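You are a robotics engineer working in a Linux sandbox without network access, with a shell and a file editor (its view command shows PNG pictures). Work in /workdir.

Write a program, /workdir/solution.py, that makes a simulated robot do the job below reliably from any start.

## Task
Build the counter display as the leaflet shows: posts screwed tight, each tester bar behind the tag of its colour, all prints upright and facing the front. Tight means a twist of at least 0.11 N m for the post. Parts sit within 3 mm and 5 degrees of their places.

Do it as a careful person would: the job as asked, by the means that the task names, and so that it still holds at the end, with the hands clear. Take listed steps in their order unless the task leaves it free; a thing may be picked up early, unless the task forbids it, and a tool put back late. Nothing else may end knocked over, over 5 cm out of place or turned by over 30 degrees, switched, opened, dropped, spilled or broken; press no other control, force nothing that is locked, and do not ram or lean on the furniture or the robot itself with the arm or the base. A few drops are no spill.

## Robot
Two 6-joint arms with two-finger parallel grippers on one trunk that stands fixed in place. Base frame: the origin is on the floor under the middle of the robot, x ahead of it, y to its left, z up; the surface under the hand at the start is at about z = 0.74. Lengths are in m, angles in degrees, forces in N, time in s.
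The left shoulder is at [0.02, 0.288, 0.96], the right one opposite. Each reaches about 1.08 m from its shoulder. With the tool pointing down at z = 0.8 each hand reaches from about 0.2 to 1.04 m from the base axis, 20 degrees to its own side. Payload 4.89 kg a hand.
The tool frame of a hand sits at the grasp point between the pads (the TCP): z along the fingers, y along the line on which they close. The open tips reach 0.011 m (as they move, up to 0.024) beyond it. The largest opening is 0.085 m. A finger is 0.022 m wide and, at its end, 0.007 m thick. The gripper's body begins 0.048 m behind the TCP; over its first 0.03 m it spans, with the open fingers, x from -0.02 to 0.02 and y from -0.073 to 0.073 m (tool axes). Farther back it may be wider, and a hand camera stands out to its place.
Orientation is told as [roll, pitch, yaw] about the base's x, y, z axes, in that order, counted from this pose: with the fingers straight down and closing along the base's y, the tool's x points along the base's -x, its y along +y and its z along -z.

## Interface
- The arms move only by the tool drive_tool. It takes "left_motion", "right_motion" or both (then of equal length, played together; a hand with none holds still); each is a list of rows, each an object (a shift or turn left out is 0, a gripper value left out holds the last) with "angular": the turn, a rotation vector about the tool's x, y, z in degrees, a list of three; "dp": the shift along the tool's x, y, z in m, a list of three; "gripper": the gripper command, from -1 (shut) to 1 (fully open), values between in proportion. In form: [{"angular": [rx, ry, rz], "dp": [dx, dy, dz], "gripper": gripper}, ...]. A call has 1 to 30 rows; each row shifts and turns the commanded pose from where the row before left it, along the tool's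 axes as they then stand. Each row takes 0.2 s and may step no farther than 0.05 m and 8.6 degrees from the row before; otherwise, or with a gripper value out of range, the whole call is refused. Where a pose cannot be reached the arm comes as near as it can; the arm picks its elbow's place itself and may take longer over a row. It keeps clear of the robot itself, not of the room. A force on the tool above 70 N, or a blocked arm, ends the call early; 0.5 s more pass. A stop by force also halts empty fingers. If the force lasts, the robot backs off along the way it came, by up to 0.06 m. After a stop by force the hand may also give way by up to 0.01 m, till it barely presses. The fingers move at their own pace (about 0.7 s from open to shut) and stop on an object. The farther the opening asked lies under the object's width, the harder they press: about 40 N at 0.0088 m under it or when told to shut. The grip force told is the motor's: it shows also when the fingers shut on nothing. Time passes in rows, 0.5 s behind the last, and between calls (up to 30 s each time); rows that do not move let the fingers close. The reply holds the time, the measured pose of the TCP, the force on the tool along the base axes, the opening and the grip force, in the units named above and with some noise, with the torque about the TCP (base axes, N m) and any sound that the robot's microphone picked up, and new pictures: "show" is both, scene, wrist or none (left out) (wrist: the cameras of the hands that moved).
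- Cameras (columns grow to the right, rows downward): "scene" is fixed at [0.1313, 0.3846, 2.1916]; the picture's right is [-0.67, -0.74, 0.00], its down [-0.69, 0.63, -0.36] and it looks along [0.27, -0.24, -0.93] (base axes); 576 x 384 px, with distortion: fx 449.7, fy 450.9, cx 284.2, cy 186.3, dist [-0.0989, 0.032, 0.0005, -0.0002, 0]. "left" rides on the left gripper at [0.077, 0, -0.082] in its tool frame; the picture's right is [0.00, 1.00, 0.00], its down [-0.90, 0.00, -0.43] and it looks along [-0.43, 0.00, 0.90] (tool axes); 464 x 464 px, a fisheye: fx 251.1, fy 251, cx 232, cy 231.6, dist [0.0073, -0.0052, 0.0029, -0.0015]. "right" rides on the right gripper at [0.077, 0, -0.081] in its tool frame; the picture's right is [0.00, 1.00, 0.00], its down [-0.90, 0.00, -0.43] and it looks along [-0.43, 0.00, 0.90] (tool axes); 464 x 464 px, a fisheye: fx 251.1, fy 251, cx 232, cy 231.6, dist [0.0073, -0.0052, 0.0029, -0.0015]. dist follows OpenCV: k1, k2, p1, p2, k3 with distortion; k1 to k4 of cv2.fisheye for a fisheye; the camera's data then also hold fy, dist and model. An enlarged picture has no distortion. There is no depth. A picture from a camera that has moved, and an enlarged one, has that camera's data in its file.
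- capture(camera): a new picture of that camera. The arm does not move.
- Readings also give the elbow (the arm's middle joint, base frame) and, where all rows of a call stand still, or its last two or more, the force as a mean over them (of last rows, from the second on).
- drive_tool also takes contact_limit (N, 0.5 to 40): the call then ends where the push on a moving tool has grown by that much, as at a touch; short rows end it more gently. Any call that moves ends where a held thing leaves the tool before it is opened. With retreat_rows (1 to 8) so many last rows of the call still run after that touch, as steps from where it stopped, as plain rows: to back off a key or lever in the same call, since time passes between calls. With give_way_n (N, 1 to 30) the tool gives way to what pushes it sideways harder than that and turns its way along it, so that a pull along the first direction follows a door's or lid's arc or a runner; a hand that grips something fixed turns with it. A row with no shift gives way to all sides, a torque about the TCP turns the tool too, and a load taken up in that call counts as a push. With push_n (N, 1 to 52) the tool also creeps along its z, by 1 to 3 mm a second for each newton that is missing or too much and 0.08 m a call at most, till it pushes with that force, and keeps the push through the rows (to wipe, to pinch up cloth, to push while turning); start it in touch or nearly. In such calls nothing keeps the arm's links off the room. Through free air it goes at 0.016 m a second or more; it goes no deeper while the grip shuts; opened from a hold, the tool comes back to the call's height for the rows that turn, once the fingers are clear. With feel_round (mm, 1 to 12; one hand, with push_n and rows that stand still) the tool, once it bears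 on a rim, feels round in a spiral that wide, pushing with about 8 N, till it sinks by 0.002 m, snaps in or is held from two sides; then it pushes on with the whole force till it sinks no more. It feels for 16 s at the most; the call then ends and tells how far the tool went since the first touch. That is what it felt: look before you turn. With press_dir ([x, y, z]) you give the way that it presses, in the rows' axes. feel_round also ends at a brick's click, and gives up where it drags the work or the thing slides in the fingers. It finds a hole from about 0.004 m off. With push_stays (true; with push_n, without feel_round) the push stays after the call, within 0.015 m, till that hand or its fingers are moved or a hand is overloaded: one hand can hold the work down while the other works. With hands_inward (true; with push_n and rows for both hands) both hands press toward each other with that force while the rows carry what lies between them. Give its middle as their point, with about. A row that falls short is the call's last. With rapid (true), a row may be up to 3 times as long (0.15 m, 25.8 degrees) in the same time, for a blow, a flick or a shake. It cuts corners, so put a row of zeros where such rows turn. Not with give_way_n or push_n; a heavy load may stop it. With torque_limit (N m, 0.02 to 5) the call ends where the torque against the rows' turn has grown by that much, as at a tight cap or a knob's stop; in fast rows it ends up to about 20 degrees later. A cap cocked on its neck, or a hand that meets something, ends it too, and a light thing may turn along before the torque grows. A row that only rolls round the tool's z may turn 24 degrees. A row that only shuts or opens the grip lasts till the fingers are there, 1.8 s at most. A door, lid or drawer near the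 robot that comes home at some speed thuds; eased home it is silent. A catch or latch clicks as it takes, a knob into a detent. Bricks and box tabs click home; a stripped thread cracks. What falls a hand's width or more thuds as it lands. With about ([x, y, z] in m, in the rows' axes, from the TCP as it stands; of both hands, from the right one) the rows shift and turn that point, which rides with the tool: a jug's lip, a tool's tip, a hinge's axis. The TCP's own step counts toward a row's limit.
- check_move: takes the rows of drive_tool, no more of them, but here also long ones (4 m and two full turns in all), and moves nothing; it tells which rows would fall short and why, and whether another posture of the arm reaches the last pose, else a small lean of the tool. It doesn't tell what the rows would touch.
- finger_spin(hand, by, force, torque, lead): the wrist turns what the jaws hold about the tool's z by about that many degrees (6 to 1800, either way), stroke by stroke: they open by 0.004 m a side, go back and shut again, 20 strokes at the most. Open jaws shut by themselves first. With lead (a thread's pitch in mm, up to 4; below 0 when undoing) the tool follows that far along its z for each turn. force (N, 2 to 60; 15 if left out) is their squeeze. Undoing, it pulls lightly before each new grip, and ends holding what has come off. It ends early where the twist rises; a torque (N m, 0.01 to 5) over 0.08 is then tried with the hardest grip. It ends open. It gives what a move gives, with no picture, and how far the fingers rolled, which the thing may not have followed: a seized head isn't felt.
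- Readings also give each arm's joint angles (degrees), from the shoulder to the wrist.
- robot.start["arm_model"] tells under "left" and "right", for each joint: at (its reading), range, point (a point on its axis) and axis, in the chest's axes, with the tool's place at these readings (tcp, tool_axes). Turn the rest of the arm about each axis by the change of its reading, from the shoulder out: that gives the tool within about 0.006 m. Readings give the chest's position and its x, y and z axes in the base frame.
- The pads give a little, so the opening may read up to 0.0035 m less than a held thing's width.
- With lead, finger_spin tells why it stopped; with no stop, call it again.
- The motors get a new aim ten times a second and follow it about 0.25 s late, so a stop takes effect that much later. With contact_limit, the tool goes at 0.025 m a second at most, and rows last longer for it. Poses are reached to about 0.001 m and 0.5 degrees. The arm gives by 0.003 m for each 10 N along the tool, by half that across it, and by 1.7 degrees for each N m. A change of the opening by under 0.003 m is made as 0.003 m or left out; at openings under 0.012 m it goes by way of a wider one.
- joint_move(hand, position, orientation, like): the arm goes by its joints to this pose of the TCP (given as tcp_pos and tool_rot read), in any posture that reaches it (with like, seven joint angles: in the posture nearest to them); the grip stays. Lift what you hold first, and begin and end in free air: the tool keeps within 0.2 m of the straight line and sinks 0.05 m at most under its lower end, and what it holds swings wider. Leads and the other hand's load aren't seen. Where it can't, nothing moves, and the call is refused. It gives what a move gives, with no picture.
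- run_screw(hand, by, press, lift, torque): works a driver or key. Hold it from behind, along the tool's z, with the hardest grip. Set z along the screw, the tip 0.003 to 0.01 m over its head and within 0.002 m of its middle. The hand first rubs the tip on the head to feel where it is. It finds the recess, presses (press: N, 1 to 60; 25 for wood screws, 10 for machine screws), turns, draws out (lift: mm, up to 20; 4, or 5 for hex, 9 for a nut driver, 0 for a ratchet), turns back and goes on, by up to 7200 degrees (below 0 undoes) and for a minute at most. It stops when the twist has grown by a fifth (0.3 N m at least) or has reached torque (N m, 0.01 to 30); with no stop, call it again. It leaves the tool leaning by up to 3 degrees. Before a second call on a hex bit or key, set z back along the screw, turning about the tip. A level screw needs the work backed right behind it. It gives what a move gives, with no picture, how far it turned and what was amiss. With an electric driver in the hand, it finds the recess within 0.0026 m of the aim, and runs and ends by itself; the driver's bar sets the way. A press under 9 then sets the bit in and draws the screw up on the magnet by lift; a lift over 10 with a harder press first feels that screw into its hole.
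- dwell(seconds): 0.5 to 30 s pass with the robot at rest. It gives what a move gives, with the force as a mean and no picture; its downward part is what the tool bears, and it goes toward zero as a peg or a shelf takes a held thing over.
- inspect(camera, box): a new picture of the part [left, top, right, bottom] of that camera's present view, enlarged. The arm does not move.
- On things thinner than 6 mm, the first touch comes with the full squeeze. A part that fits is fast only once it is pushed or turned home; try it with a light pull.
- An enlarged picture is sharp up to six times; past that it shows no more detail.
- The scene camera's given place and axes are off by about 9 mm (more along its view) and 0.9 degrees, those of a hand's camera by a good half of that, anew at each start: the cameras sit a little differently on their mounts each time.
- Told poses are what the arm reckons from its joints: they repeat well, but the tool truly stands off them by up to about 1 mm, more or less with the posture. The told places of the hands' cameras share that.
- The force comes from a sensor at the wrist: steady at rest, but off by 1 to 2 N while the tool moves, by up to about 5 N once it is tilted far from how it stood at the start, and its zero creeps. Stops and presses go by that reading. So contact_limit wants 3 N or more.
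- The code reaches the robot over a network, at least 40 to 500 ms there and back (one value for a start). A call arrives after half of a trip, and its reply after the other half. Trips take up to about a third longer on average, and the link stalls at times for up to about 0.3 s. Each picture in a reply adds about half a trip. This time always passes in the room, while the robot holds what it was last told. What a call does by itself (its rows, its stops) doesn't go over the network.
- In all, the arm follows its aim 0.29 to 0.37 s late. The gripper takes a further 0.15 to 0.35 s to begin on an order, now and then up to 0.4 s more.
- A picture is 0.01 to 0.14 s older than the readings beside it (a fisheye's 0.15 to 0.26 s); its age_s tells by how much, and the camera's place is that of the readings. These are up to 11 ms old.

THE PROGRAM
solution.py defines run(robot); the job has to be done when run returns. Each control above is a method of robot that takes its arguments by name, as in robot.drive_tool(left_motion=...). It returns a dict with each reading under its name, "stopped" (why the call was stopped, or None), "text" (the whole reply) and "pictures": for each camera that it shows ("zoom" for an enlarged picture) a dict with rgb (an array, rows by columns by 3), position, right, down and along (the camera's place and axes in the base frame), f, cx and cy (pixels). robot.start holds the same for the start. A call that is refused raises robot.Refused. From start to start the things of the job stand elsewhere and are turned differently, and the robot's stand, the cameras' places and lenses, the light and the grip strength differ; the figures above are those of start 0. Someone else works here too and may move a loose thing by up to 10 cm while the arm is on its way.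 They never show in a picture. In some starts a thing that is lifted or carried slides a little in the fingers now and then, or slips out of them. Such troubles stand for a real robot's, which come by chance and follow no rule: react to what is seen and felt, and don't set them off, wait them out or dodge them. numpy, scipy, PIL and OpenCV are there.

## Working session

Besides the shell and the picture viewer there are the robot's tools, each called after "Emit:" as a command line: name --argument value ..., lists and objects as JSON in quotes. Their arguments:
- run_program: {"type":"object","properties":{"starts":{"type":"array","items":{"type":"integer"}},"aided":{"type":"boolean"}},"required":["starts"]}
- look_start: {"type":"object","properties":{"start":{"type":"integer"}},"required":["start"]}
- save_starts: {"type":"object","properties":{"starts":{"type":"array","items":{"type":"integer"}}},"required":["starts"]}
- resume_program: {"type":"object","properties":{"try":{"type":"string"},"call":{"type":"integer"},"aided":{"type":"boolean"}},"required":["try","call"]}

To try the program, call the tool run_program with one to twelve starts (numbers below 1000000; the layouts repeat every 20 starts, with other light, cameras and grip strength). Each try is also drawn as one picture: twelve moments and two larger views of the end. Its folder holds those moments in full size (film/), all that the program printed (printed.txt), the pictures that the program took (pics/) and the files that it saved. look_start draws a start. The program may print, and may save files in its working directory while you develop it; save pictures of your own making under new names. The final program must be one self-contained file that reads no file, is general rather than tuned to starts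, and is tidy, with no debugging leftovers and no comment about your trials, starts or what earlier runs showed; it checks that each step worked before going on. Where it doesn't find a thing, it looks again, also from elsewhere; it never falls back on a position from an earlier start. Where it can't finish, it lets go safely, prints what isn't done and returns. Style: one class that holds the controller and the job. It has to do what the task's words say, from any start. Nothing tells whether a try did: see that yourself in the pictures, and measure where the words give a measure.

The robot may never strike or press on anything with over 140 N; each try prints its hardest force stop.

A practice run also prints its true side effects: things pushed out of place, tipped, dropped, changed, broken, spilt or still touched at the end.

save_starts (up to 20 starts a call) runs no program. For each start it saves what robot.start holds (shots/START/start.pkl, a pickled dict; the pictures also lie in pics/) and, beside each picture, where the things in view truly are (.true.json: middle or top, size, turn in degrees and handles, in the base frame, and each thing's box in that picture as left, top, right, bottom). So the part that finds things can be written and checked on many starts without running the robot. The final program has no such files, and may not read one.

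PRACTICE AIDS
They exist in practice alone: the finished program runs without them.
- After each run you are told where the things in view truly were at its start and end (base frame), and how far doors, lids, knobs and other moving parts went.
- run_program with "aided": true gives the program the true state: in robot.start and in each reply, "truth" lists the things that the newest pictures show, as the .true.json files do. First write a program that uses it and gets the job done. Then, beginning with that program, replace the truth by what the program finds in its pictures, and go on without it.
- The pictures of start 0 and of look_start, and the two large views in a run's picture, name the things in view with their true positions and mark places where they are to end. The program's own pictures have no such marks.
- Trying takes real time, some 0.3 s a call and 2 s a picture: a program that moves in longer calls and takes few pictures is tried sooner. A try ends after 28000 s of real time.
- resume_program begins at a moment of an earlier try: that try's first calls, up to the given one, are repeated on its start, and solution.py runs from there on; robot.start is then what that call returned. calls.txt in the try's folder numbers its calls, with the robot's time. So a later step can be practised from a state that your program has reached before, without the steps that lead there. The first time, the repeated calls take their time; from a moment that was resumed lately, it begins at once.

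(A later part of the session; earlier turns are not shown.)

Emit:
run_program --starts '[258,248,245,252,257,240,243,251]'

```text
start 258: the program ran to its end; ended at 1502 s after 484 calls; force stops 0; side effects: none; picture: runs/038_start258/film.png
truly, at the start (base frame, m): stepped cheek middle [0.598, 0.359, 0.801], turned -88.0 degrees; stepped cheek middle [0.6, 0.313, 0.801], turned -88.0 degrees; display shelf middle [0.592, 0.521, 0.757], turned 2.0 degrees; tester soap bar middle [0.548, -0.171, 0.78], turned -90.0 degrees; scent tag middle [0.661, -0.272, 0.763], turned -90.0 degrees; tester soap bar middle [0.66, -0.171, 0.78], turned -90.0 degrees; scent tag middle [0.549, -0.272, 0.763], turned -90.0 degrees; display shelf middle [0.595, 0.433, 0.757], turned 2.0 degrees; tester soap bar middle [0.604, -0.171, 0.78], turned -90.0 degrees; scent tag middle [0.493, -0.273, 0.763], turned -90.0 degrees; tester soap bar middle [0.492, -0.172, 0.78], turned -90.0 degrees; scent tag middle [0.605, -0.272, 0.763], turned -90.0 degrees; header sign middle [0.83, -0.158, 0.791], turned -9.0 degrees; post middle [0.508, -0.34, 0.851], turned 90.0 degrees; post middle [0.588, -0.339, 0.851], turned 90.0 degrees; teal t-shirt middle [0.772, -0.549, 0.775], its own corners (two of the hem, then the upper outer ends) [[0.797, -0.609, 0.741], [0.749, -0.558, 0.741], [0.783, -0.443, 0.741], [0.811, -0.525, 0.741]], the middle of its top edge [0.793, -0.533, 0.817], 17% lying open
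truly, at the end (base frame, m): stepped cheek middle [0.621, -0.057, 0.797], turned -91.0 degrees; stepped cheek middle [0.622, 0.215, 0.797], turned -90.0 degrees; display shelf middle [0.658, 0.079, 0.843], turned -90.0 degrees; tester soap bar middle [0.596, 0.143, 0.81], turned -90.0 degrees; scent tag middle [0.565, 0.143, 0.794], turned -90.0 degrees; tester soap bar middle [0.596, 0.015, 0.81], turned -90.0 degrees; scent tag middle [0.565, 0.016, 0.794], turned -90.0 degrees; display shelf middle [0.585, 0.079, 0.783], turned -90.0 degrees; tester soap bar middle [0.669, 0.143, 0.87], turned -90.0 degrees; scent tag middle [0.638, 0.143, 0.854], turned -90.0 degrees; tester soap bar middle [0.668, 0.015, 0.87], turned -90.0 degrees; scent tag middle [0.637, 0.015, 0.854], turned -90.0 degrees; header sign middle [0.725, 0.079, 0.994], turned -90.0 degrees; post middle [0.724, -0.032, 0.861], turned 155.0 degrees; post middle [0.725, 0.189, 0.861], turned 64.0 degrees; shelf board middle [0.595, 0.427, 0.75], turned -88.0 degrees
cpu 188 mem 377 pecks 16

start 248: the program ran to its end; ended at 2367 s after 688 calls; force stops 0; side effects: none; picture: runs/038_start248/film.png
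truly, at the start (base frame, m): stepped cheek middle [0.653, 0.318, 0.801], turned -92.0 degrees; stepped cheek middle [0.652, 0.271, 0.801], turned -92.0 degrees; display shelf middle [0.658, 0.48, 0.757], turned -2.0 degrees; tester soap bar middle [0.599, -0.175, 0.78], turned -90.0 degrees; scent tag middle [0.711, -0.276, 0.763], turned -90.0 degrees; tester soap bar middle [0.711, -0.175, 0.78], turned -90.0 degrees; scent tag middle [0.599, -0.276, 0.763], turned -90.0 degrees; display shelf middle [0.655, 0.392, 0.757], turned -2.0 degrees; tester soap bar middle [0.655, -0.175, 0.78], turned -90.0 degrees; scent tag middle [0.543, -0.276, 0.763], turned -90.0 degrees; tester soap bar middle [0.543, -0.175, 0.78], turned -90.0 degrees; scent tag middle [0.655, -0.276, 0.763], turned -90.0 degrees; header sign middle [0.896, -0.258, 0.749], turned 95.0 degrees; post middle [0.558, -0.343, 0.851], turned 90.0 degrees; post middle [0.638, -0.343, 0.851], turned 90.0 degrees; goods board middle [0.658, -0.235, 0.751], turned -90.0 degrees
truly, at the end (base frame, m): stepped cheek middle [0.671, -0.057, 0.797], turned -90.0 degrees; stepped cheek middle [0.669, 0.215, 0.797], turned -90.0 degrees; display shelf middle [0.706, 0.079, 0.843], turned -90.0 degrees; tester soap bar middle [0.645, 0.142, 0.81], turned -90.0 degrees; scent tag middle [0.613, 0.141, 0.794], turned -90.0 degrees; tester soap bar middle [0.73, 0.013, 0.768], turned -90.0 degrees; scent tag middle [0.613, 0.014, 0.794], turned -90.0 degrees; display shelf middle [0.633, 0.078, 0.783], turned -90.0 degrees; tester soap bar middle [0.655, -0.175, 0.78], turned -90.0 degrees; scent tag middle [0.686, 0.142, 0.854], turned -90.0 degrees; tester soap bar middle [0.543, -0.175, 0.78], turned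 -90.0 degrees; scent tag middle [0.687, 0.014, 0.854], turned -90.0 degrees; header sign middle [0.896, -0.258, 0.749], turned 95.0 degrees; post middle [0.774, -0.031, 0.861], turned 156.0 degrees; post middle [0.774, 0.189, 0.861], turned 120.0 degrees
Stopped: the rose bar is nowhere to be seen. Not done: rose bar, charcoal bar, oat bar, header
cpu 535 mem 553 pecks 13  !stop right stopped in row 16 (right hand): the held thing left the tool [0.029 0.115 -0.049] [0. 0.001 0.013] [0.7435, 0.074, 1.0152] [-0.3, -14.7, 29.0]  TROUBLE the post has left the fingers  !stop right stopped in row 16 (right hand): the held thing left the tool [-0. 0.001 -0.] [0.001 -0.003 0.] [0.6465, 0.0127, 0.8843] [0.2, 0.3, 89.9]  TROUBLE the rose bar has left the fingers  TROUBLE no hand can get at the rose bar  TROUBLE the rose bar is nowhere to be seen

start 245: the program ran to its end; ended at 1526 s after 472 calls; force stops 0; side effects: none; picture: runs/038_start245/film.png
truly, at the start (base frame, m): stepped cheek middle [0.694, 0.261, 0.801], turned -87.0 degrees; stepped cheek middle [0.696, 0.214, 0.801], turned -87.0 degrees; display shelf middle [0.685, 0.423, 0.757], turned 3.0 degrees; tester soap bar middle [0.649, -0.275, 0.78], turned -90.0 degrees; scent tag middle [0.761, -0.376, 0.763], turned -90.0 degrees; tester soap bar middle [0.761, -0.275, 0.78], turned -90.0 degrees; scent tag middle [0.649, -0.376, 0.763], turned -90.0 degrees; display shelf middle [0.69, 0.335, 0.757], turned 3.0 degrees; tester soap bar middle [0.705, -0.275, 0.78], turned -90.0 degrees; scent tag middle [0.593, -0.376, 0.763], turned -90.0 degrees; tester soap bar middle [0.593, -0.275, 0.78], turned -90.0 degrees; scent tag middle [0.705, -0.376, 0.763], turned -90.0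 degrees; header sign middle [0.941, -0.301, 0.785], turned -93.0 degrees; post middle [0.608, -0.443, 0.851], turned 90.0 degrees; post middle [0.688, -0.443, 0.851], turned 90.0 degrees; display base middle [0.743, -0.02, 0.756], turned -90.0 degrees
truly, at the end (base frame, m): stepped cheek middle [0.72, -0.156, 0.797], turned -90.0 degrees; stepped cheek middle [0.721, 0.115, 0.797], turned -90.0 degrees; display shelf middle [0.755, -0.02, 0.843], turned -90.0 degrees; tester soap bar middle [0.694, 0.043, 0.81], turned -90.0 degrees; scent tag middle [0.663, 0.043, 0.794], turned -90.0 degrees; tester soap bar middle [0.694, -0.086, 0.81], turned -90.0 degrees; scent tag middle [0.662, -0.086, 0.794], turned -90.0 degrees; display shelf middle [0.682, -0.021, 0.783], turned -90.0 degrees; tester soap bar middle [0.766, 0.043, 0.87], turned -90.0 degrees; scent tag middle [0.735, 0.043, 0.854], turned -90.0 degrees; tester soap bar middle [0.766, -0.085, 0.87], turned -90.0 degrees; scent tag middle [0.735, -0.085, 0.854], turned -90.0 degrees; header sign middle [0.824, -0.021, 0.994], turned -90.0 degrees; post middle [0.824, -0.131, 0.861], turned -139.0 degrees; post middle [0.825, 0.089, 0.861], turned 96.0 degrees
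truly, parts that move: room door lever turns from 0 (shut) to 40 (open) degrees: -0 at the start, -0 to -0 on the way, -0 at the end
cpu 181 mem 348 pecks 19

start 252: the program ran to its end; ended at 1598 s after 493 calls; force stops 0; side effects: none; picture: runs/038_start252/film.png
truly, at the start (base frame, m): stepped cheek middle [0.72, 0.234, 0.801], turned -89.0 degrees; stepped cheek middle [0.721, 0.187, 0.801], turned -89.0 degrees; display shelf middle [0.71, 0.429, 0.757], turned -3.0 degrees; tester soap bar middle [0.649, -0.275, 0.78], turned -90.0 degrees; scent tag middle [0.761, -0.376, 0.763], turned -90.0 degrees; tester soap bar middle [0.761, -0.275, 0.78], turned -90.0 degrees; scent tag middle [0.649, -0.376, 0.763], turned -90.0 degrees; display shelf middle [0.719, 0.308, 0.757], turned 1.0 degrees; tester soap bar middle [0.705, -0.275, 0.78], turned -90.0 degrees; scent tag middle [0.593, -0.376, 0.763], turned -90.0 degrees; tester soap bar middle [0.593, -0.275, 0.78], turned -90.0 degrees; scent tag middle [0.705, -0.376, 0.763], turned -90.0 degrees; header sign middle [0.909, -0.241, 0.785], turned -77.0 degrees; post middle [0.608, -0.443, 0.851], turned 90.0 degrees; post middle [0.688, -0.443, 0.851], turned 90.0 degrees; goods board middle [0.708, -0.335, 0.751], turned -90.0 degrees
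truly, at the end (base frame, m): stepped cheek middle [0.72, -0.156, 0.797], turned -90.0 degrees; stepped cheek middle [0.721, 0.116, 0.797], turned -90.0 degrees; display shelf middle [0.756, -0.02, 0.843], turned -90.0 degrees; tester soap bar middle [0.696, 0.042, 0.81], turned -90.0 degrees; scent tag middle [0.665, 0.043, 0.794], turned -90.0 degrees; tester soap bar middle [0.695, -0.085, 0.81], turned -90.0 degrees; scent tag middle [0.663, -0.085, 0.794], turned -90.0 degrees; display shelf middle [0.684, -0.021, 0.783], turned -90.0 degrees; tester soap bar middle [0.768, 0.043, 0.87], turned -90.0 degrees; scent tag middle [0.736, 0.044, 0.854], turned -90.0 degrees; tester soap bar middle [0.767, -0.084, 0.87], turned -90.0 degrees; scent tag middle [0.736, -0.083, 0.854], turned -90.0 degrees; header sign middle [0.825, -0.022, 0.994], turned -90.0 degrees; post middle [0.825, -0.131, 0.861], turned 115.0 degrees; post middle [0.826, 0.089, 0.861], turned 92.0 degrees
truly, parts that move: room door lever turns from 0 (shut) to 40 (open) degrees: -0 at the start, -0 to -0 on the way, -0 at the end
cpu 182 mem 379 pecks 16  !stop right stopped in row 7 (right hand): the held thing left the tool; [0.001 0. 0.001] [-0.001 0.004 -0.003] [0.7037, -0.3754, 0.8195] [-0.3, 0.0, 90.2]  TROUBLE the oat tag has left the fingers

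start 257: the program ran to its end; ended at 1495 s after 479 calls; force stops 0; side effects: none; picture: runs/038_start257/film.png
truly, at the start (base frame, m): stepped cheek middle [0.633, 0.387, 0.801], turned -95.0 degrees; stepped cheek middle [0.629, 0.34, 0.801], turned -95.0 degrees; display shelf middle [0.647, 0.549, 0.757], turned -5.0 degrees; tester soap bar middle [0.599, -0.125, 0.78], turned -90.0 degrees; scent tag middle [0.711, -0.226, 0.763], turned -90.0 degrees; tester soap bar middle [0.711, -0.125, 0.78], turned -90.0 degrees; scent tag middle [0.599, -0.226, 0.763], turned -90.0 degrees; display shelf middle [0.639, 0.461, 0.757], turned -5.0 degrees; tester soap bar middle [0.655, -0.125, 0.78], turned -90.0 degrees; scent tag middle [0.543, -0.226, 0.763], turned -90.0 degrees; tester soap bar middle [0.543, -0.125, 0.78], turned -90.0 degrees; scent tag middle [0.655, -0.226, 0.763], turned -90.0 degrees; header sign middle [0.885, -0.168, 0.791], turned -155.0 degrees; post middle [0.558, -0.293, 0.851], turned 90.0 degrees; post middle [0.638, -0.293, 0.851], turned 90.0 degrees; teal t-shirt middle [0.822, -0.498, 0.775], its own corners (two of the hem, then the upper outer ends) [[0.847, -0.558, 0.741], [0.8, -0.508, 0.741], [0.833, -0.393, 0.741], [0.861, -0.474, 0.741]], the middle of its top edge [0.843, -0.483, 0.817], 17% lying open
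truly, at the end (base frame, m): stepped cheek middle [0.67, -0.006, 0.797], turned -90.0 degrees; stepped cheek middle [0.67, 0.266, 0.797], turned -90.0 degrees; display shelf middle [0.707, 0.13, 0.843], turned -90.0 degrees; tester soap bar middle [0.645, 0.194, 0.81], turned -90.0 degrees; scent tag middle [0.614, 0.193, 0.794], turned -90.0 degrees; tester soap bar middle [0.644, 0.065, 0.81], turned -90.0 degrees; scent tag middle [0.613, 0.065, 0.794], turned -90.0 degrees; display shelf middle [0.633, 0.13, 0.783], turned -90.0 degrees; tester soap bar middle [0.719, 0.196, 0.87], turned -90.0 degrees; scent tag middle [0.687, 0.195, 0.854], turned -90.0 degrees; tester soap bar middle [0.718, 0.067, 0.87], turned -90.0 degrees; scent tag middle [0.687, 0.066, 0.854], turned -90.0 degrees; header sign middle [0.773, 0.13, 0.994], turned -90.0 degrees; post middle [0.774, 0.02, 0.861], turned 158.0 degrees; post middle [0.774, 0.24, 0.861], turned 157.0 degrees; shelf board middle [0.639, 0.455, 0.75], turned -95.0 degrees
cpu 183 mem 355 pecks 17

start 240: the program ran to its end; ended at 1514 s after 515 calls; force stops 0; side effects: none; picture: runs/038_start240/film.png
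truly, at the start (base frame, m): stepped cheek middle [0.558, 0.281, 0.801], turned -91.0 degrees; stepped cheek middle [0.557, 0.234, 0.801], turned -91.0 degrees; display shelf middle [0.512, 0.472, 0.757], turned -176.0 degrees; tester soap bar middle [0.501, -0.224, 0.78], turned -89.0 degrees; scent tag middle [0.615, -0.324, 0.763], turned -89.0 degrees; tester soap bar middle [0.613, -0.223, 0.78], turned -89.0 degrees; scent tag middle [0.503, -0.325, 0.763], turned -89.0 degrees; display shelf middle [0.56, 0.355, 0.757], turned -1.0 degrees; tester soap bar middle [0.557, -0.223, 0.78], turned -89.0 degrees; scent tag middle [0.447, -0.326, 0.763], turned -89.0 degrees; tester soap bar middle [0.445, -0.225, 0.78], turned -89.0 degrees; scent tag middle [0.559, -0.324, 0.763], turned -89.0 degrees; header sign middle [0.787, -0.341, 0.785], turned -102.0 degrees; post middle [0.463, -0.393, 0.851], turned 91.0 degrees; post middle [0.543, -0.392, 0.851], turned 91.0 degrees; display base middle [0.593, 0.03, 0.756], turned -90.0 degrees
truly, at the end (base frame, m): stepped cheek middle [0.572, -0.107, 0.797], turned -90.0 degrees; stepped cheek middle [0.573, 0.165, 0.797], turned -90.0 degrees; display shelf middle [0.608, 0.029, 0.843], turned -90.0 degrees; tester soap bar middle [0.546, 0.093, 0.81], turned -90.0 degrees; scent tag middle [0.515, 0.093, 0.794], turned -89.0 degrees; tester soap bar middle [0.546, -0.036, 0.81], turned -90.0 degrees; scent tag middle [0.515, -0.035, 0.794], turned -90.0 degrees; display shelf middle [0.535, 0.029, 0.783], turned -90.0 degrees; tester soap bar middle [0.62, 0.093, 0.87], turned -90.0 degrees; scent tag middle [0.589, 0.092, 0.854], turned -91.0 degrees; tester soap bar middle [0.619, -0.034, 0.87],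 turned -90.0 degrees; scent tag middle [0.588, -0.036, 0.854], turned -90.0 degrees; header sign middle [0.676, 0.028, 0.994], turned -90.0 degrees; post middle [0.675, -0.081, 0.861], turned -170.0 degrees; post middle [0.676, 0.139, 0.861], turned -152.0 degrees; shelf board middle [0.56, 0.349, 0.75], turned -91.0 degrees
cpu 195 mem 398 pecks 24  TROUBLE the jaws didn't close on the shelf

start 243: the program ran to its end; ended at 1556 s after 540 calls; force stops 0; side effects: none; picture: runs/038_start243/film.png
truly, at the start (base frame, m): stepped cheek middle [0.56, 0.258, 0.801], turned -85.0 degrees; stepped cheek middle [0.564, 0.212, 0.801], turned -85.0 degrees; display shelf middle [0.547, 0.42, 0.757], turned 5.0 degrees; tester soap bar middle [0.499, -0.275, 0.78], turned -90.0 degrees; scent tag middle [0.611, -0.376, 0.763], turned -90.0 degrees; tester soap bar middle [0.611, -0.275, 0.78], turned -90.0 degrees; scent tag middle [0.499, -0.376, 0.763], turned -90.0 degrees; display shelf middle [0.554, 0.332, 0.757], turned 5.0 degrees; tester soap bar middle [0.555, -0.275, 0.78], turned -90.0 degrees; scent tag middle [0.443, -0.376, 0.763], turned -90.0 degrees; tester soap bar middle [0.443, -0.275, 0.78], turned -90.0 degrees; scent tag middle [0.555, -0.376, 0.763], turned -90.0 degrees; header sign middle [0.738, -0.366, 0.791], turned -107.0 degrees; post middle [0.458, -0.443, 0.851], turned 90.0 degrees; post middle [0.538, -0.443, 0.851], turned 90.0 degrees; teal t-shirt middle [0.722, -0.648, 0.775], its own corners (two of the hem, then the upper outer ends) [[0.747, -0.708, 0.741], [0.7, -0.658, 0.741], [0.733, -0.543, 0.741], [0.761, -0.624, 0.741]], the middle of its top edge [0.743, -0.633, 0.817], 17% lying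 open
truly, at the end (base frame, m): stepped cheek middle [0.571, -0.157, 0.797], turned -90.0 degrees; stepped cheek middle [0.57, 0.115, 0.797], turned -90.0 degrees; display shelf middle [0.606, -0.021, 0.843], turned -90.0 degrees; tester soap bar middle [0.544, 0.042, 0.81], turned -89.0 degrees; scent tag middle [0.512, 0.042, 0.794], turned -90.0 degrees; tester soap bar middle [0.544, -0.087, 0.81], turned -90.0 degrees; scent tag middle [0.513, -0.085, 0.794], turned -90.0 degrees; display shelf middle [0.533, -0.022, 0.783], turned -90.0 degrees; tester soap bar middle [0.617, 0.041, 0.87], turned -90.0 degrees; scent tag middle [0.586, 0.042, 0.854], turned -90.0 degrees; tester soap bar middle [0.618, -0.086, 0.87], turned -90.0 degrees; scent tag middle [0.586, -0.086, 0.854], turned -90.0 degrees; header sign middle [0.674, -0.021, 0.994], turned -90.0 degrees; post middle [0.675, -0.13, 0.861], turned 179.0 degrees; post middle [0.674, 0.09, 0.861], turned 94.0 degrees; shelf board middle [0.554, 0.326, 0.75], turned -85.0 degrees
cpu 189 mem 349 pecks 27  TROUBLE the cheek has left the fingers  !stop right stopped in row 4 (right hand): the held thing left the tool; [0.013 0.266 -0.029] [0.004 0. 0.007] [0.499, -0.3524, 0.8814] [-0.1, 0.7, 90.0]  TROUBLE the rose tag has left the fingers

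start 251: the program ran to its end; ended at 1671 s after 550 calls; force stops 0; side effects: none; picture: runs/038_start251/film.png
truly, at the start (base frame, m): stepped cheek middle [0.613, 0.299, 0.801], turned -91.0 degrees; stepped cheek middle [0.612, 0.252, 0.801], turned -91.0 degrees; display shelf middle [0.615, 0.461, 0.757], turned -1.0 degrees; tester soap bar middle [0.548, -0.223, 0.78], turned -87.0 degrees; scent tag middle [0.665, -0.318, 0.763], turned -87.0 degrees; tester soap bar middle [0.659, -0.217, 0.78], turned -87.0 degrees; scent tag middle [0.553, -0.324, 0.763], turned -87.0 degrees; display shelf middle [0.614, 0.373, 0.757], turned -1.0 degrees; tester soap bar middle [0.603, -0.22, 0.78], turned -87.0 degrees; scent tag middle [0.497, -0.327, 0.763], turned -87.0 degrees; tester soap bar middle [0.492, -0.226, 0.78], turned -87.0 degrees; scent tag middle [0.609, -0.321, 0.763], turned -87.0 degrees; header sign middle [0.767, -0.324, 0.793], turned 59.0 degrees; post middle [0.515, -0.393, 0.851], turned 93.0 degrees; post middle [0.595, -0.389, 0.851], turned 93.0 degrees; display base middle [0.643, 0.03, 0.756], turned -90.0 degrees
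truly, at the end (base frame, m): stepped cheek middle [0.619, -0.107, 0.797], turned -91.0 degrees; stepped cheek middle [0.621, 0.165, 0.797], turned -91.0 degrees; display shelf middle [0.656, 0.028, 0.843], turned -91.0 degrees; tester soap bar middle [0.594, 0.092, 0.81], turned -90.0 degrees; scent tag middle [0.563, 0.093, 0.794], turned -91.0 degrees; tester soap bar middle [0.593, -0.035, 0.81], turned -91.0 degrees; scent tag middle [0.562, -0.035, 0.794], turned -91.0 degrees; display shelf middle [0.583, 0.029, 0.783], turned -91.0 degrees; tester soap bar middle [0.668, 0.092, 0.87], turned -91.0 degrees; scent tag middle [0.637, 0.092, 0.854], turned -91.0 degrees; tester soap bar middle [0.667, -0.036, 0.87], turned -90.0 degrees; scent tag middle [0.635, -0.036, 0.854], turned -91.0 degrees; header sign middle [0.723, 0.029, 0.994], turned -90.0 degrees; post middle [0.723, -0.082, 0.861], turned -175.0 degrees; post middle [0.724, 0.138, 0.861], turned 95.0 degrees; shelf board middle [0.614, 0.367, 0.75], turned -91.0 degrees
cpu 203 mem 396 pecks 34  !stop left stopped in row 8 (left hand): the held thing left the tool; [0.027 -0.23 -0.022] [-0.005 -0.006 -1.045] [0.4994, 0.2608, 0.8977] [-0.2, 0.0, -29.7]  TROUBLE the shelf has left the fingers
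```

View /workdir/runs/038_start248/film.png

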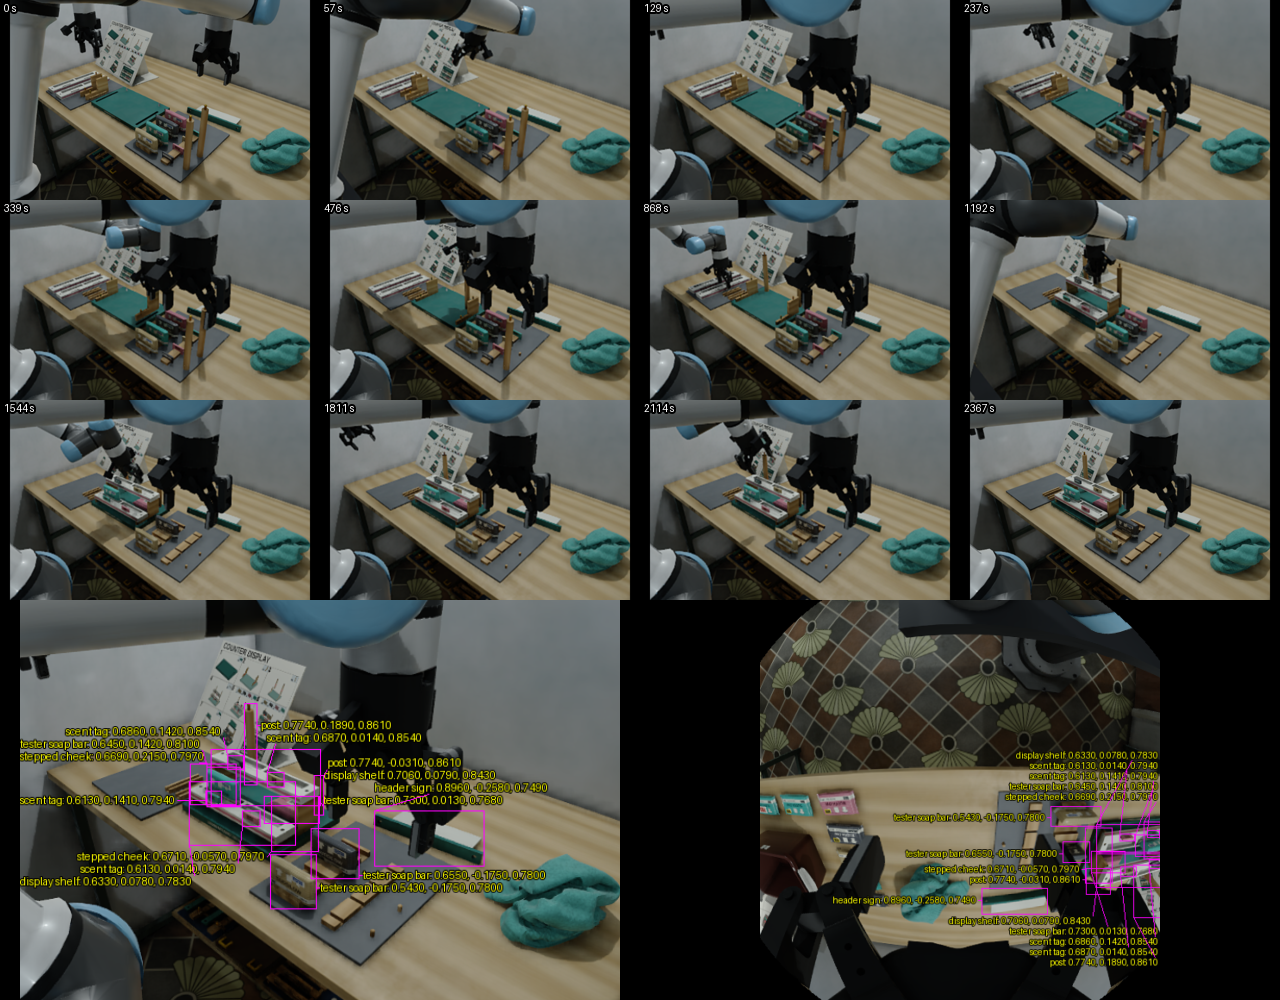

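```bash
cd /workdir; ls runs/038_start248 runs/038_start248/film; grep -n -i "rose bar\|TROUBLE" runs/038_start248/log.txt | head -40
```

```text
runs/038_start248:
calls.txt
film
film.png
keep.pkl
log.txt
pics
printed.txt
solution.py

runs/038_start248/film:
00_0s.png
01_57s.png
02_129s.png
03_237s.png
04_339s.png
05_476s.png
06_868s.png
07_1192s.png
08_1544s.png
09_1811s.png
10_2114s.png
11_2367s.png
13: 188  search rose bar stand 0.63 [711.1 -173.9 782.7] [-0. -0. -179.9]
49: 404  TROUBLE the post has left the fingers
151:1279 == rose bar
152:1302  plan rose bar right cost 0.6 width 0.021 along [0. -0. -1.] [0. 0. 72.]
153:1308  follow rose bar 0.66 [-0.4 0.2 -0.1] [-0.1 0.1 0.] 
156:1322  TROUBLE the rose bar has left the fingers
158:1375  trace rose bar 0.13 700 [705.8 -20.2 794.7] [-37.9 44.6 -48.6] 
159:1410  trace rose bar 0.05 783 [456.8 -26.4 971.2] [9. 3.9 -8.6] 
160:1448  trace rose bar 0.07 468 [675. -170.7 784.] [68.4 -0.2 20.9] 
161:1485  search rose bar row 0.12 [449.2 -175. 782.2] [0. -0. 8.7]
162:1485  search rose bar stand 0.18 [733. -0. 794.] [-0. -0. -17.9]
163:1485  search rose bar astray 0.29 [732.7 22. 769.5] [0.4 90.2 -0.3]
164:1511  closer rose bar 0.25 [738.5 46.3 797.9] [-0. -0.2 178.4]
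165:1529  search rose bar row 0.10 [619.7 -185.3 783.] [0.1 0. -175.6]
166:1529  search rose bar stand 0.37 [708.8 22. 792.4] [-0. 0. -1.7]
167:1544  closer rose bar 0.42 [724.8 7.6 791.5] [-0. 0. 10.3]
168:1544  search rose bar astray 0.33 [710.7 11. 794.3] [-0. 0. -7.4]
169:1561  closer rose bar 0.27 [725.9 11.6 802.6] [0. -0. 27.7]
170:1581  TROUBLE no hand can get at the rose bar
172:1650  search rose bar row 0.14 [445.7 -170.9 781.8] [3.1 -3.7 -2.7]
173:1670  closer rose bar 0.11 [517. -182. 782.3] [-3.6 2.3 -1.2]
174:1670  search rose bar stand 0.32 [745.9 16.4 793.7] [-21.2 7.6 177.3]
175:1692  closer rose bar 0.30 [747.7 15.1 791.6] [-6. 2.3 179.7]
176:1692  search rose bar astray 0.49 [732.2 15.4 778.] [0.6 -89.1 -1.2]
177:1712  closer rose bar 0.32 [734.4 56.1 791.1] [17.5 -2.2 -155.8]
178:1730  search rose bar row 0.12 [445. -174.3 780.4] [-3. -12.6 -1.2]
179:1730  search rose bar stand 0.30 [738.8 77.1 794.] [24. -7.2 -169.2]
180:1748  closer rose bar 0.38 [705.2 16.7 793.] [15. 4. -178.9]
181:1748  search rose bar astray 0.30 [736.3 79.6 796.3] [24.1 2. -165.8]
182:1768  closer rose bar 0.25 [745.3 44.3 793.1] [-16.8 1.9 169.1]
183:1795  search rose bar stand 0.12 [824.3 295.4 780.] [30.9 4.3 174.1]
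184:1795  search rose bar astray 0.13 [828.9 293.7 772.7] [30.6 4.1 171.6]
185:1841  search rose bar row 0.11 [685.3 -166.3 785.6] [1.9 -6.5 1.]
186:1841  search rose bar stand 0.33 [724.5 -26.1 792.] [1.9 -0.7 70.]
187:1862  closer rose bar 0.26 [738.9 16.7 792.1] [-3. 1.9 -1.5]
188:1862  search rose bar astray 0.00 
189:1895  search rose bar row 0.10 [450.8 -180.7 780.7] [-3.1 10.9 1.8]
190:1895  search rose bar stand 0.06 [576.9 -90.1 792.1] [-4.9 -0.3 -5.3]
191:1895  search rose bar astray 0.07 [577.9 -94.4 799.] [-7.4 -7.5 -0.8]
192:1939  search rose bar stand 0.12 [583.8 173.1 792.] [-5.4 -5.8 -1.2]
```

```bash
cd /workdir; sed -n 140,160p runs/038_start248/log.txt; grep -n "" runs/038_start248/calls.txt | awk -F'[ :]' '1' | sed -n 425,450p | cut -c1-220
```

```text
1209  print oat tag [0.66 -0.6 -1. -1.]
1209 == mint bar
1227  plan mint bar left cost 0.5 width 0.021 along [0. -0. -1.] [0. 0. 72.]
1245  follow mint bar 0.53 [1.4 0.3 -1.] [0. -0.1 0.] 
1253  shut left 0.0208 30.0 [0.5, -0.6, 0.7]
1259  hold mint bar 0.43 [-0. -0.2 0.3] [0.2 -0.3 -0.1] 
1259  follow shelf 0.54 [1.6 0.1 -1.] [-0.2 0.2 -0.5] 
1268  peck [0. 0.] [0.2 -0.4 0.2] [0.4, -0.6, 0.4]
1279  follow shelf 0.66 [-0.3 0.6 -0.8] [-0. -0.2 -0.2] 
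1279  seated mint bar 0.55 0.37 [3.2 -1.3 11.2] [0. 0.9 0.2] 
1279  print mint bar [0.48 -1.12 -1.72 -0.96]
1279 == rose bar
1302  plan rose bar right cost 0.6 width 0.021 along [0. -0. -1.] [0. 0. 72.]
1308  follow rose bar 0.66 [-0.4 0.2 -0.1] [-0.1 0.1 0.] 
1314  shut right 0.0208 29.5 [0.6, -0.8, -0.3]
1321  !stop right stopped in row 16 (right hand): the held thing left the tool [-0. 0.001 -0.] [0.001 -0.003 0.] [0.6465, 0.0127, 0.8843] [0.2, 0.3, 89.9]
1322  TROUBLE the rose bar has left the fingers
1342  unmoved 360 1.0
1375  trace rose bar 0.13 700 [705.8 -20.2 794.7] [-37.9 44.6 -48.6] 
1410  trace rose bar 0.05 783 [456.8 -26.4 971.2] [9. 3.9 -8.6] 
1448  trace rose bar 0.07 468 [675. -170.7 784.] [68.4 -0.2 20.9] 
425:425 1375.3 s inspect
426:426 1388.7 s drive_tool
427:427 1392.8 s drive_tool
428:428 1393.0 s inspect
429:429 1399.2 s drive_tool
430:430 1399.4 s inspect
431:431 1405.0 s drive_tool
432:432 1405.2 s inspect
433:433 1409.6 s drive_tool
434:434 1409.8 s inspect
435:435 1422.9 s drive_tool
436:436 1427.4 s drive_tool
437:437 1432.1 s drive_tool
438:438 1432.3 s inspect
439:439 1438.3 s drive_tool
440:440 1438.5 s inspect
441:441 1442.9 s drive_tool
442:442 1443.1 s inspect
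443:443 1447.8 s drive_tool
444:444 1447.9 s inspect
445:445 1461.4 s drive_tool
446:446 1467.1 s drive_tool
447:447 1471.8 s drive_tool
448:448 1472.0 s inspect
449:449 1478.5 s drive_tool
450:450 1478.7 s capture
```

```bash
cd /workdir; cat src/g_job.py
```

```text
    # ------------------------------------------------------------------ putting parts in

    def line_up(self, hand, part, turn, wary):
        """Holds the part over its place, if wary before it first, and measures both; gives the tool's last pose."""
        earlier, located = [], False
        for attempt in range(not wary, 7):
            tool = self.hover(part) @ turn @ inverse(part.hold)
            if not attempt:
                self.travel(hand, frame((-0.055, 0, 0.045)) @ tool, tool)
            elif self.offset(hand, tool) > 0.015:
                self.travel(hand, tool)
            else:
                self.drive(hand, tool, step=0.01)
            corners = np.vstack([carry(pose, part.shape.corners) for pose in (part.pose, self.place(part))])
            views = self.close_views(hand, corners)
            self.keep("hover", views, part=part.name, hand=hand)  #DEV
            in_hand = self.follow_hold(part, views)
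            if not (self.follow(part.carrier, earlier + views) or located):
                earlier, located = [], True
                self.locate(self.base)
                self.park(OTHER[hand])
            elif self.apart(part, part.pose, self.hover(part) @ turn) < 0.004 and (in_hand or attempt > 1):
                trusted = in_hand or self.firm(hand, part.grasp)
                return self.place(part) @ turn @ inverse(part.hold) if trusted else None
            elif not attempt:
                earlier = views
        return None

    def lower_in(self, hand, part, goal, pecks):
        """Lowers the part gently, trying the likeliest spots in turn; tells whether it went in."""
        depth, bite, *play = np.multiply(FITS[part.kind], MM)
        axes, grid = part.carrier.pose[:3, :2], np.stack(np.meshgrid(*[np.linspace(-6, 6, 61)] * 2), -1) * MM
        belief = (1 + ((grid / (0.4 * MM + 0.7 * np.array(play))) ** 2).sum(2)) ** -2.0
        rim = depth + 0.016
        for _ in range(pecks):
            chance = cv2.GaussianBlur(belief, (0, 0), play[0] / (0.3 * MM), sigmaY=play[1] / (0.3 * MM))
            offset = grid.reshape(-1, 2)[chance.argmax()]
            aim = frame(axes @ offset) @ goal
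            self.drive(hand, frame((rim + 0.0015) * Z) @ aim, step=0.005)
            self.drive(hand, frame(-0.014 * Z) @ aim, step=0.0015, contact_limit=4)
            miss = difference(goal, self.tool(hand))[0]
            self.log("  peck", (offset / MM).round(1), (miss / MM).round(1), self.state[hand + "_force"])  #DEV
            if 0.0025 < miss[2] < depth - bite:
                self.drive(hand, frame(-(miss[2] + 0.004) * Z) @ self.aim[hand], step=0.002, contact_limit=10)
                miss = difference(goal, self.tool(hand))[0]
                self.log("  push", (miss / MM).round(1), self.state[hand + "_force"])  #DEV
            if miss[2] < 0.5 * depth:
                return True
            if miss[2] > depth + 0.004:
                part.hold = inverse(self.tool(hand)) @ frame((depth - miss[2]) * Z) @ part.pose
                goal, miss[2] = frame((miss[2] - depth) * Z) @ goal, depth
                if pecks == PECKS[0]:
                    break
            rim = max(miss[2], depth - 0.001)
            belief *= 1 - 0.85 * np.exp(-(((grid - miss @ axes) / play) ** 4).sum(2))
            if miss[2] < depth - 0.002:
                self.drive(hand, frame((rim - miss[2]) * Z) @ self.aim[hand], step=0.005)
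        self.drive(hand, frame(0.015 * Z) @ self.aim[hand], step=0.005)
        return False

    def put_in(self, hand, part, turn):
        """Puts the held part into its seat and lets go."""
        self.park(OTHER[hand])
        self.sabotage(hand, part, turn)  #DEV
        for pecks in PECKS:
            goal = self.line_up(hand, part, turn, pecks > PECKS[0] or part.kind in ("cheek", "shelf"))
            if goal is not None and self.lower_in(hand, part, goal, pecks):
                self.let_go(hand, self.released(part.grasp))
                return
        self.set_down(hand)
        raise RuntimeError(f"the {part.name} doesn't go into its seat")

    def mishaps(self, part):
        """Poses in which the part may be amiss: on the rim of its seat with both ends or one, or back to front."""
        depth, half = FITS[part.kind][0] * MM, part.shape.corners.max(0)
        along = np.eye(3)[half[:2].argmax()]
        ends = frame(np.outer([1, -1], along * half))
        tilts = frame(turn=np.outer([1, -1], np.cross(Z, along)) * depth / (2 * along @ half))
        cocked = list(ends @ tilts @ inverse(ends)) * (part.kind != "post")
        backward = [frame(turn=np.pi * Z)] * (part.kind in ("shelf", "header"))
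        return part.pose @ np.array([frame(depth * Z)] + cocked + backward)

    def verdict(self, part, view):
        """The best score of a placed part at its place in one picture, and the best pose and score off it."""
        before = part.carrier.pose
        self.follow(part.carrier, [view])
        sights, home, astray = self.sights([view], part), 0, (part.pose, 0)
        for start in (part.pose, *self.mishaps(part)):
            pose, score = self.settle(part, start, sights, 1, 1, 1, 1)
            shifts = carry(pose, part.shape.corners) - carry(part.pose, part.shape.corners)
            if np.abs([*shifts[:, 2], *shifts.mean(0) / 2, shifts.max() / 8]).max() < 0.4 * FITS[part.kind][0] * MM:
                home = max(home, score)
            elif score > astray[1]:
                astray = pose, score
        self.log("  seated %s %.2f %.2f" % (part.name, home, astray[1]), self.change(part, part.pose, astray[0]), self.error(part, part.pose))  #DEV
        self.put(part.carrier, before)
        return home, astray

    def seated(self, hand, part, raised):
        """Side views that show the part, let go of, at its place or so far above it; none if it isn't there."""
        part.pose, part.placed, part.hand = part.carrier.pose @ frame(raised * Z) @ part.seat, True, hand
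        facing, distance = [Y, -Y] if part.kind == "cheek" else [X], 0.19 + 0.3 * part.shape.size
        views, verdicts = [], []
        self.grip(hand, 0.085)
        for count, least, lead in ((1, SEEN, 0.03), (2, SEEN, 0), (3, MAYBE, -0.04)):
            views = self.viewpoints(hand, carry(part.pose, part.shape.corners), distance, count, facing, views)
            if not views:
                raise RuntimeError(f"the {part.name} can't be looked at")
            self.keep("seated", views[-1:], part=part.name)  #DEV
            verdicts.append(self.verdict(part, views[-1]))
            home, off = np.mean([(home, astray[1]) for home, astray in verdicts], axis=0)
            if home > max(least, off + lead):
                return views
        part.pose = max((astray for _, astray in verdicts), key=lambda fit: fit[1])[0]
        part.lost, part.askew = off < FOUND, True
        return []

    def plan_spin(self, post):
        """The hand and turn that take the post straight from above."""
        upright = [g for g in self.grasps["post"] if g.tool[2, 2] < -0.999][:1]
        options = {hand: self.options(hand, post, upright, True) for hand in SIDE}
        hand = min(SIDE, key=lambda hand: options[hand][0][0] - 2 * SIDE[hand] * post.pose[1, 3])
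        if options[hand][0][0] == np.inf:
            raise RuntimeError("no hand reaches the post from above")
        return hand, upright[0], options[hand][1][0]

    def screw_down(self, post):
        """Turns a post that stands on its stud until it is tight, and checks that it has come down."""
        hand = self.approach(post, self.plan_spin)[0]
        for _ in range(5):
            self.state = self.robot.finger_spin(hand=hand, by=1800, lead=1.25, torque=TWIST)
            self.log("  spin", self.state.get("fingers rolled"), self.state["stopped"], self.tool(hand)[:3, 3].round(4))  #DEV
            tight = "rose to the torque" in (self.state["stopped"] or "")
            if tight:
                break
        self.aim[hand] = self.tool(hand)
        self.let_go(hand, 0.045)
        if not (self.seated(hand, post, 0) and tight):
            post.placed = not post.lost
            raise RuntimeError("the post isn't down and tight")

    # ------------------------------------------------------------------ the job

    def install(self, part):
        """Takes one part on from wherever it is until it sits in its place."""
        for hand in SIDE:
            if self.held[hand] and self.held[hand] is not part:
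                self.set_down(hand)
        shelves = [thing for thing in self.built.members if thing.kind == "shelf" and thing.placed]
        if self.base.lost or any(self.apart(shelf, shelf.pose, self.place(shelf)) > 0.006 for shelf in shelves):
            self.log("  !base again")  #DEV
            self.locate(self.base)
        if not part.placed:
            hand = self.holder(part) or self.pick(part)
            for _ in SIDE:
                costs, turns = self.options(hand, part, [part.grasp], False)
                if costs[0] < np.inf:
                    break
                self.hand_over(hand, part)
                hand = OTHER[hand]
            self.put_in(hand, part, turns[0])
            views = self.seated(hand, part, THREAD * (part.kind == "post"))
            if not (views and self.read_print(part, views)):
                part.placed = False
                raise RuntimeError(f"the {part.name} doesn't sit in its place")
        if part.kind == "post":
            self.screw_down(part)
        if part.carrier is self.base:
            self.built.members.append(part)
            self.built.shape = assemble([(self.base.shape, 0 * Z)]
                                        + [(t.shape, t.seat[:3, 3] / MM) for t in self.built.members[1:]])

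    def review(self):
        """Looks once more at the parts that a falling one may have knocked out of their seats."""
        for part in self.things[1:]:
            if part.placed and part.kind not in ("cheek", "post"):
                part.placed = bool(self.seated(part.hand, part, 0))
        self.shaken = False

    def choose(self, part):
        """Gives this place the one of its like parts that lies nearest to it."""
        alike = [p for p in self.things if p.name == part.name and not (p.placed or p.lost)]
        other = min(alike, key=lambda p: np.linalg.norm(self.middle(p) - self.place(part)[:3, 3]), default=part)
        part.pose, part.lost, other.pose, other.lost = other.pose, other.lost, part.pose, part.lost

    def persist(self, tries, step, *arguments):
        """Carries out a step, beginning it again after each mishap; raises if it can't be done."""
        for remaining in reversed(range(tries)):
            try:
                return step(*arguments)
            except self.failures:
                trouble = __import__("sys").exception(); self.log("  TROUBLE", trouble, *([] if isinstance(trouble, RuntimeError) else ["!!", __import__("traceback").format_exc()]))  #DEV
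                self.troubles = getattr(self, "troubles", 0) + 1 + 2 * ("nowhere" in str(trouble))  #DEV
                if self.troubles > 5 and self.DROP and step == self.install and arguments[0].kind in ("tag", "bar", "post"):  #DEV
                    self.log("  GIVEN UP", arguments[0].name); arguments[0].given_up = 1; self.troubles = 0; return self.leave()  #DEV
                if self.troubles > 7: raise  #DEV
                if not remaining:
                    raise

    def leave(self):
        """Lets go of everything safely and takes both hands out of the way."""
        for hand in sorted(SIDE, key=lambda hand: self.held[hand] is not None):
            try:
                if self.held[hand]:
                    self.set_down(hand)
                self.park(hand)
            except self.failures as trouble:
                print(f"The {hand} hand stays where it is: {trouble}.")

    def build(self):
        """The whole job, in the leaflet's order."""
        waiting = self.things[1:]
        self.keep("start", self.first_view.values())  #DEV
        try:
            self.persist(3, self.find_base)
            self.persist(3, self.survey)
            for _ in range(2 * len(waiting)):
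                if not waiting:
                    return
                self.log("==", waiting[0].name)  #DEV
                self.choose(waiting[0])
                self.persist(10, self.install, waiting[0])
                if self.shaken:
                    self.persist(3, self.review)
                waiting = [part for part in self.things[1:] if not part.placed]
                waiting = [part for part in waiting if not getattr(part, "given_up", 0)]  #DEV
            raise RuntimeError("parts keep leaving their seats")
        except self.failures as trouble:
            print(f"Stopped: {trouble}. Not done:", ", ".join(part.name for part in waiting))
        finally:
            self.leave()
            self.finish()  #DEV
```

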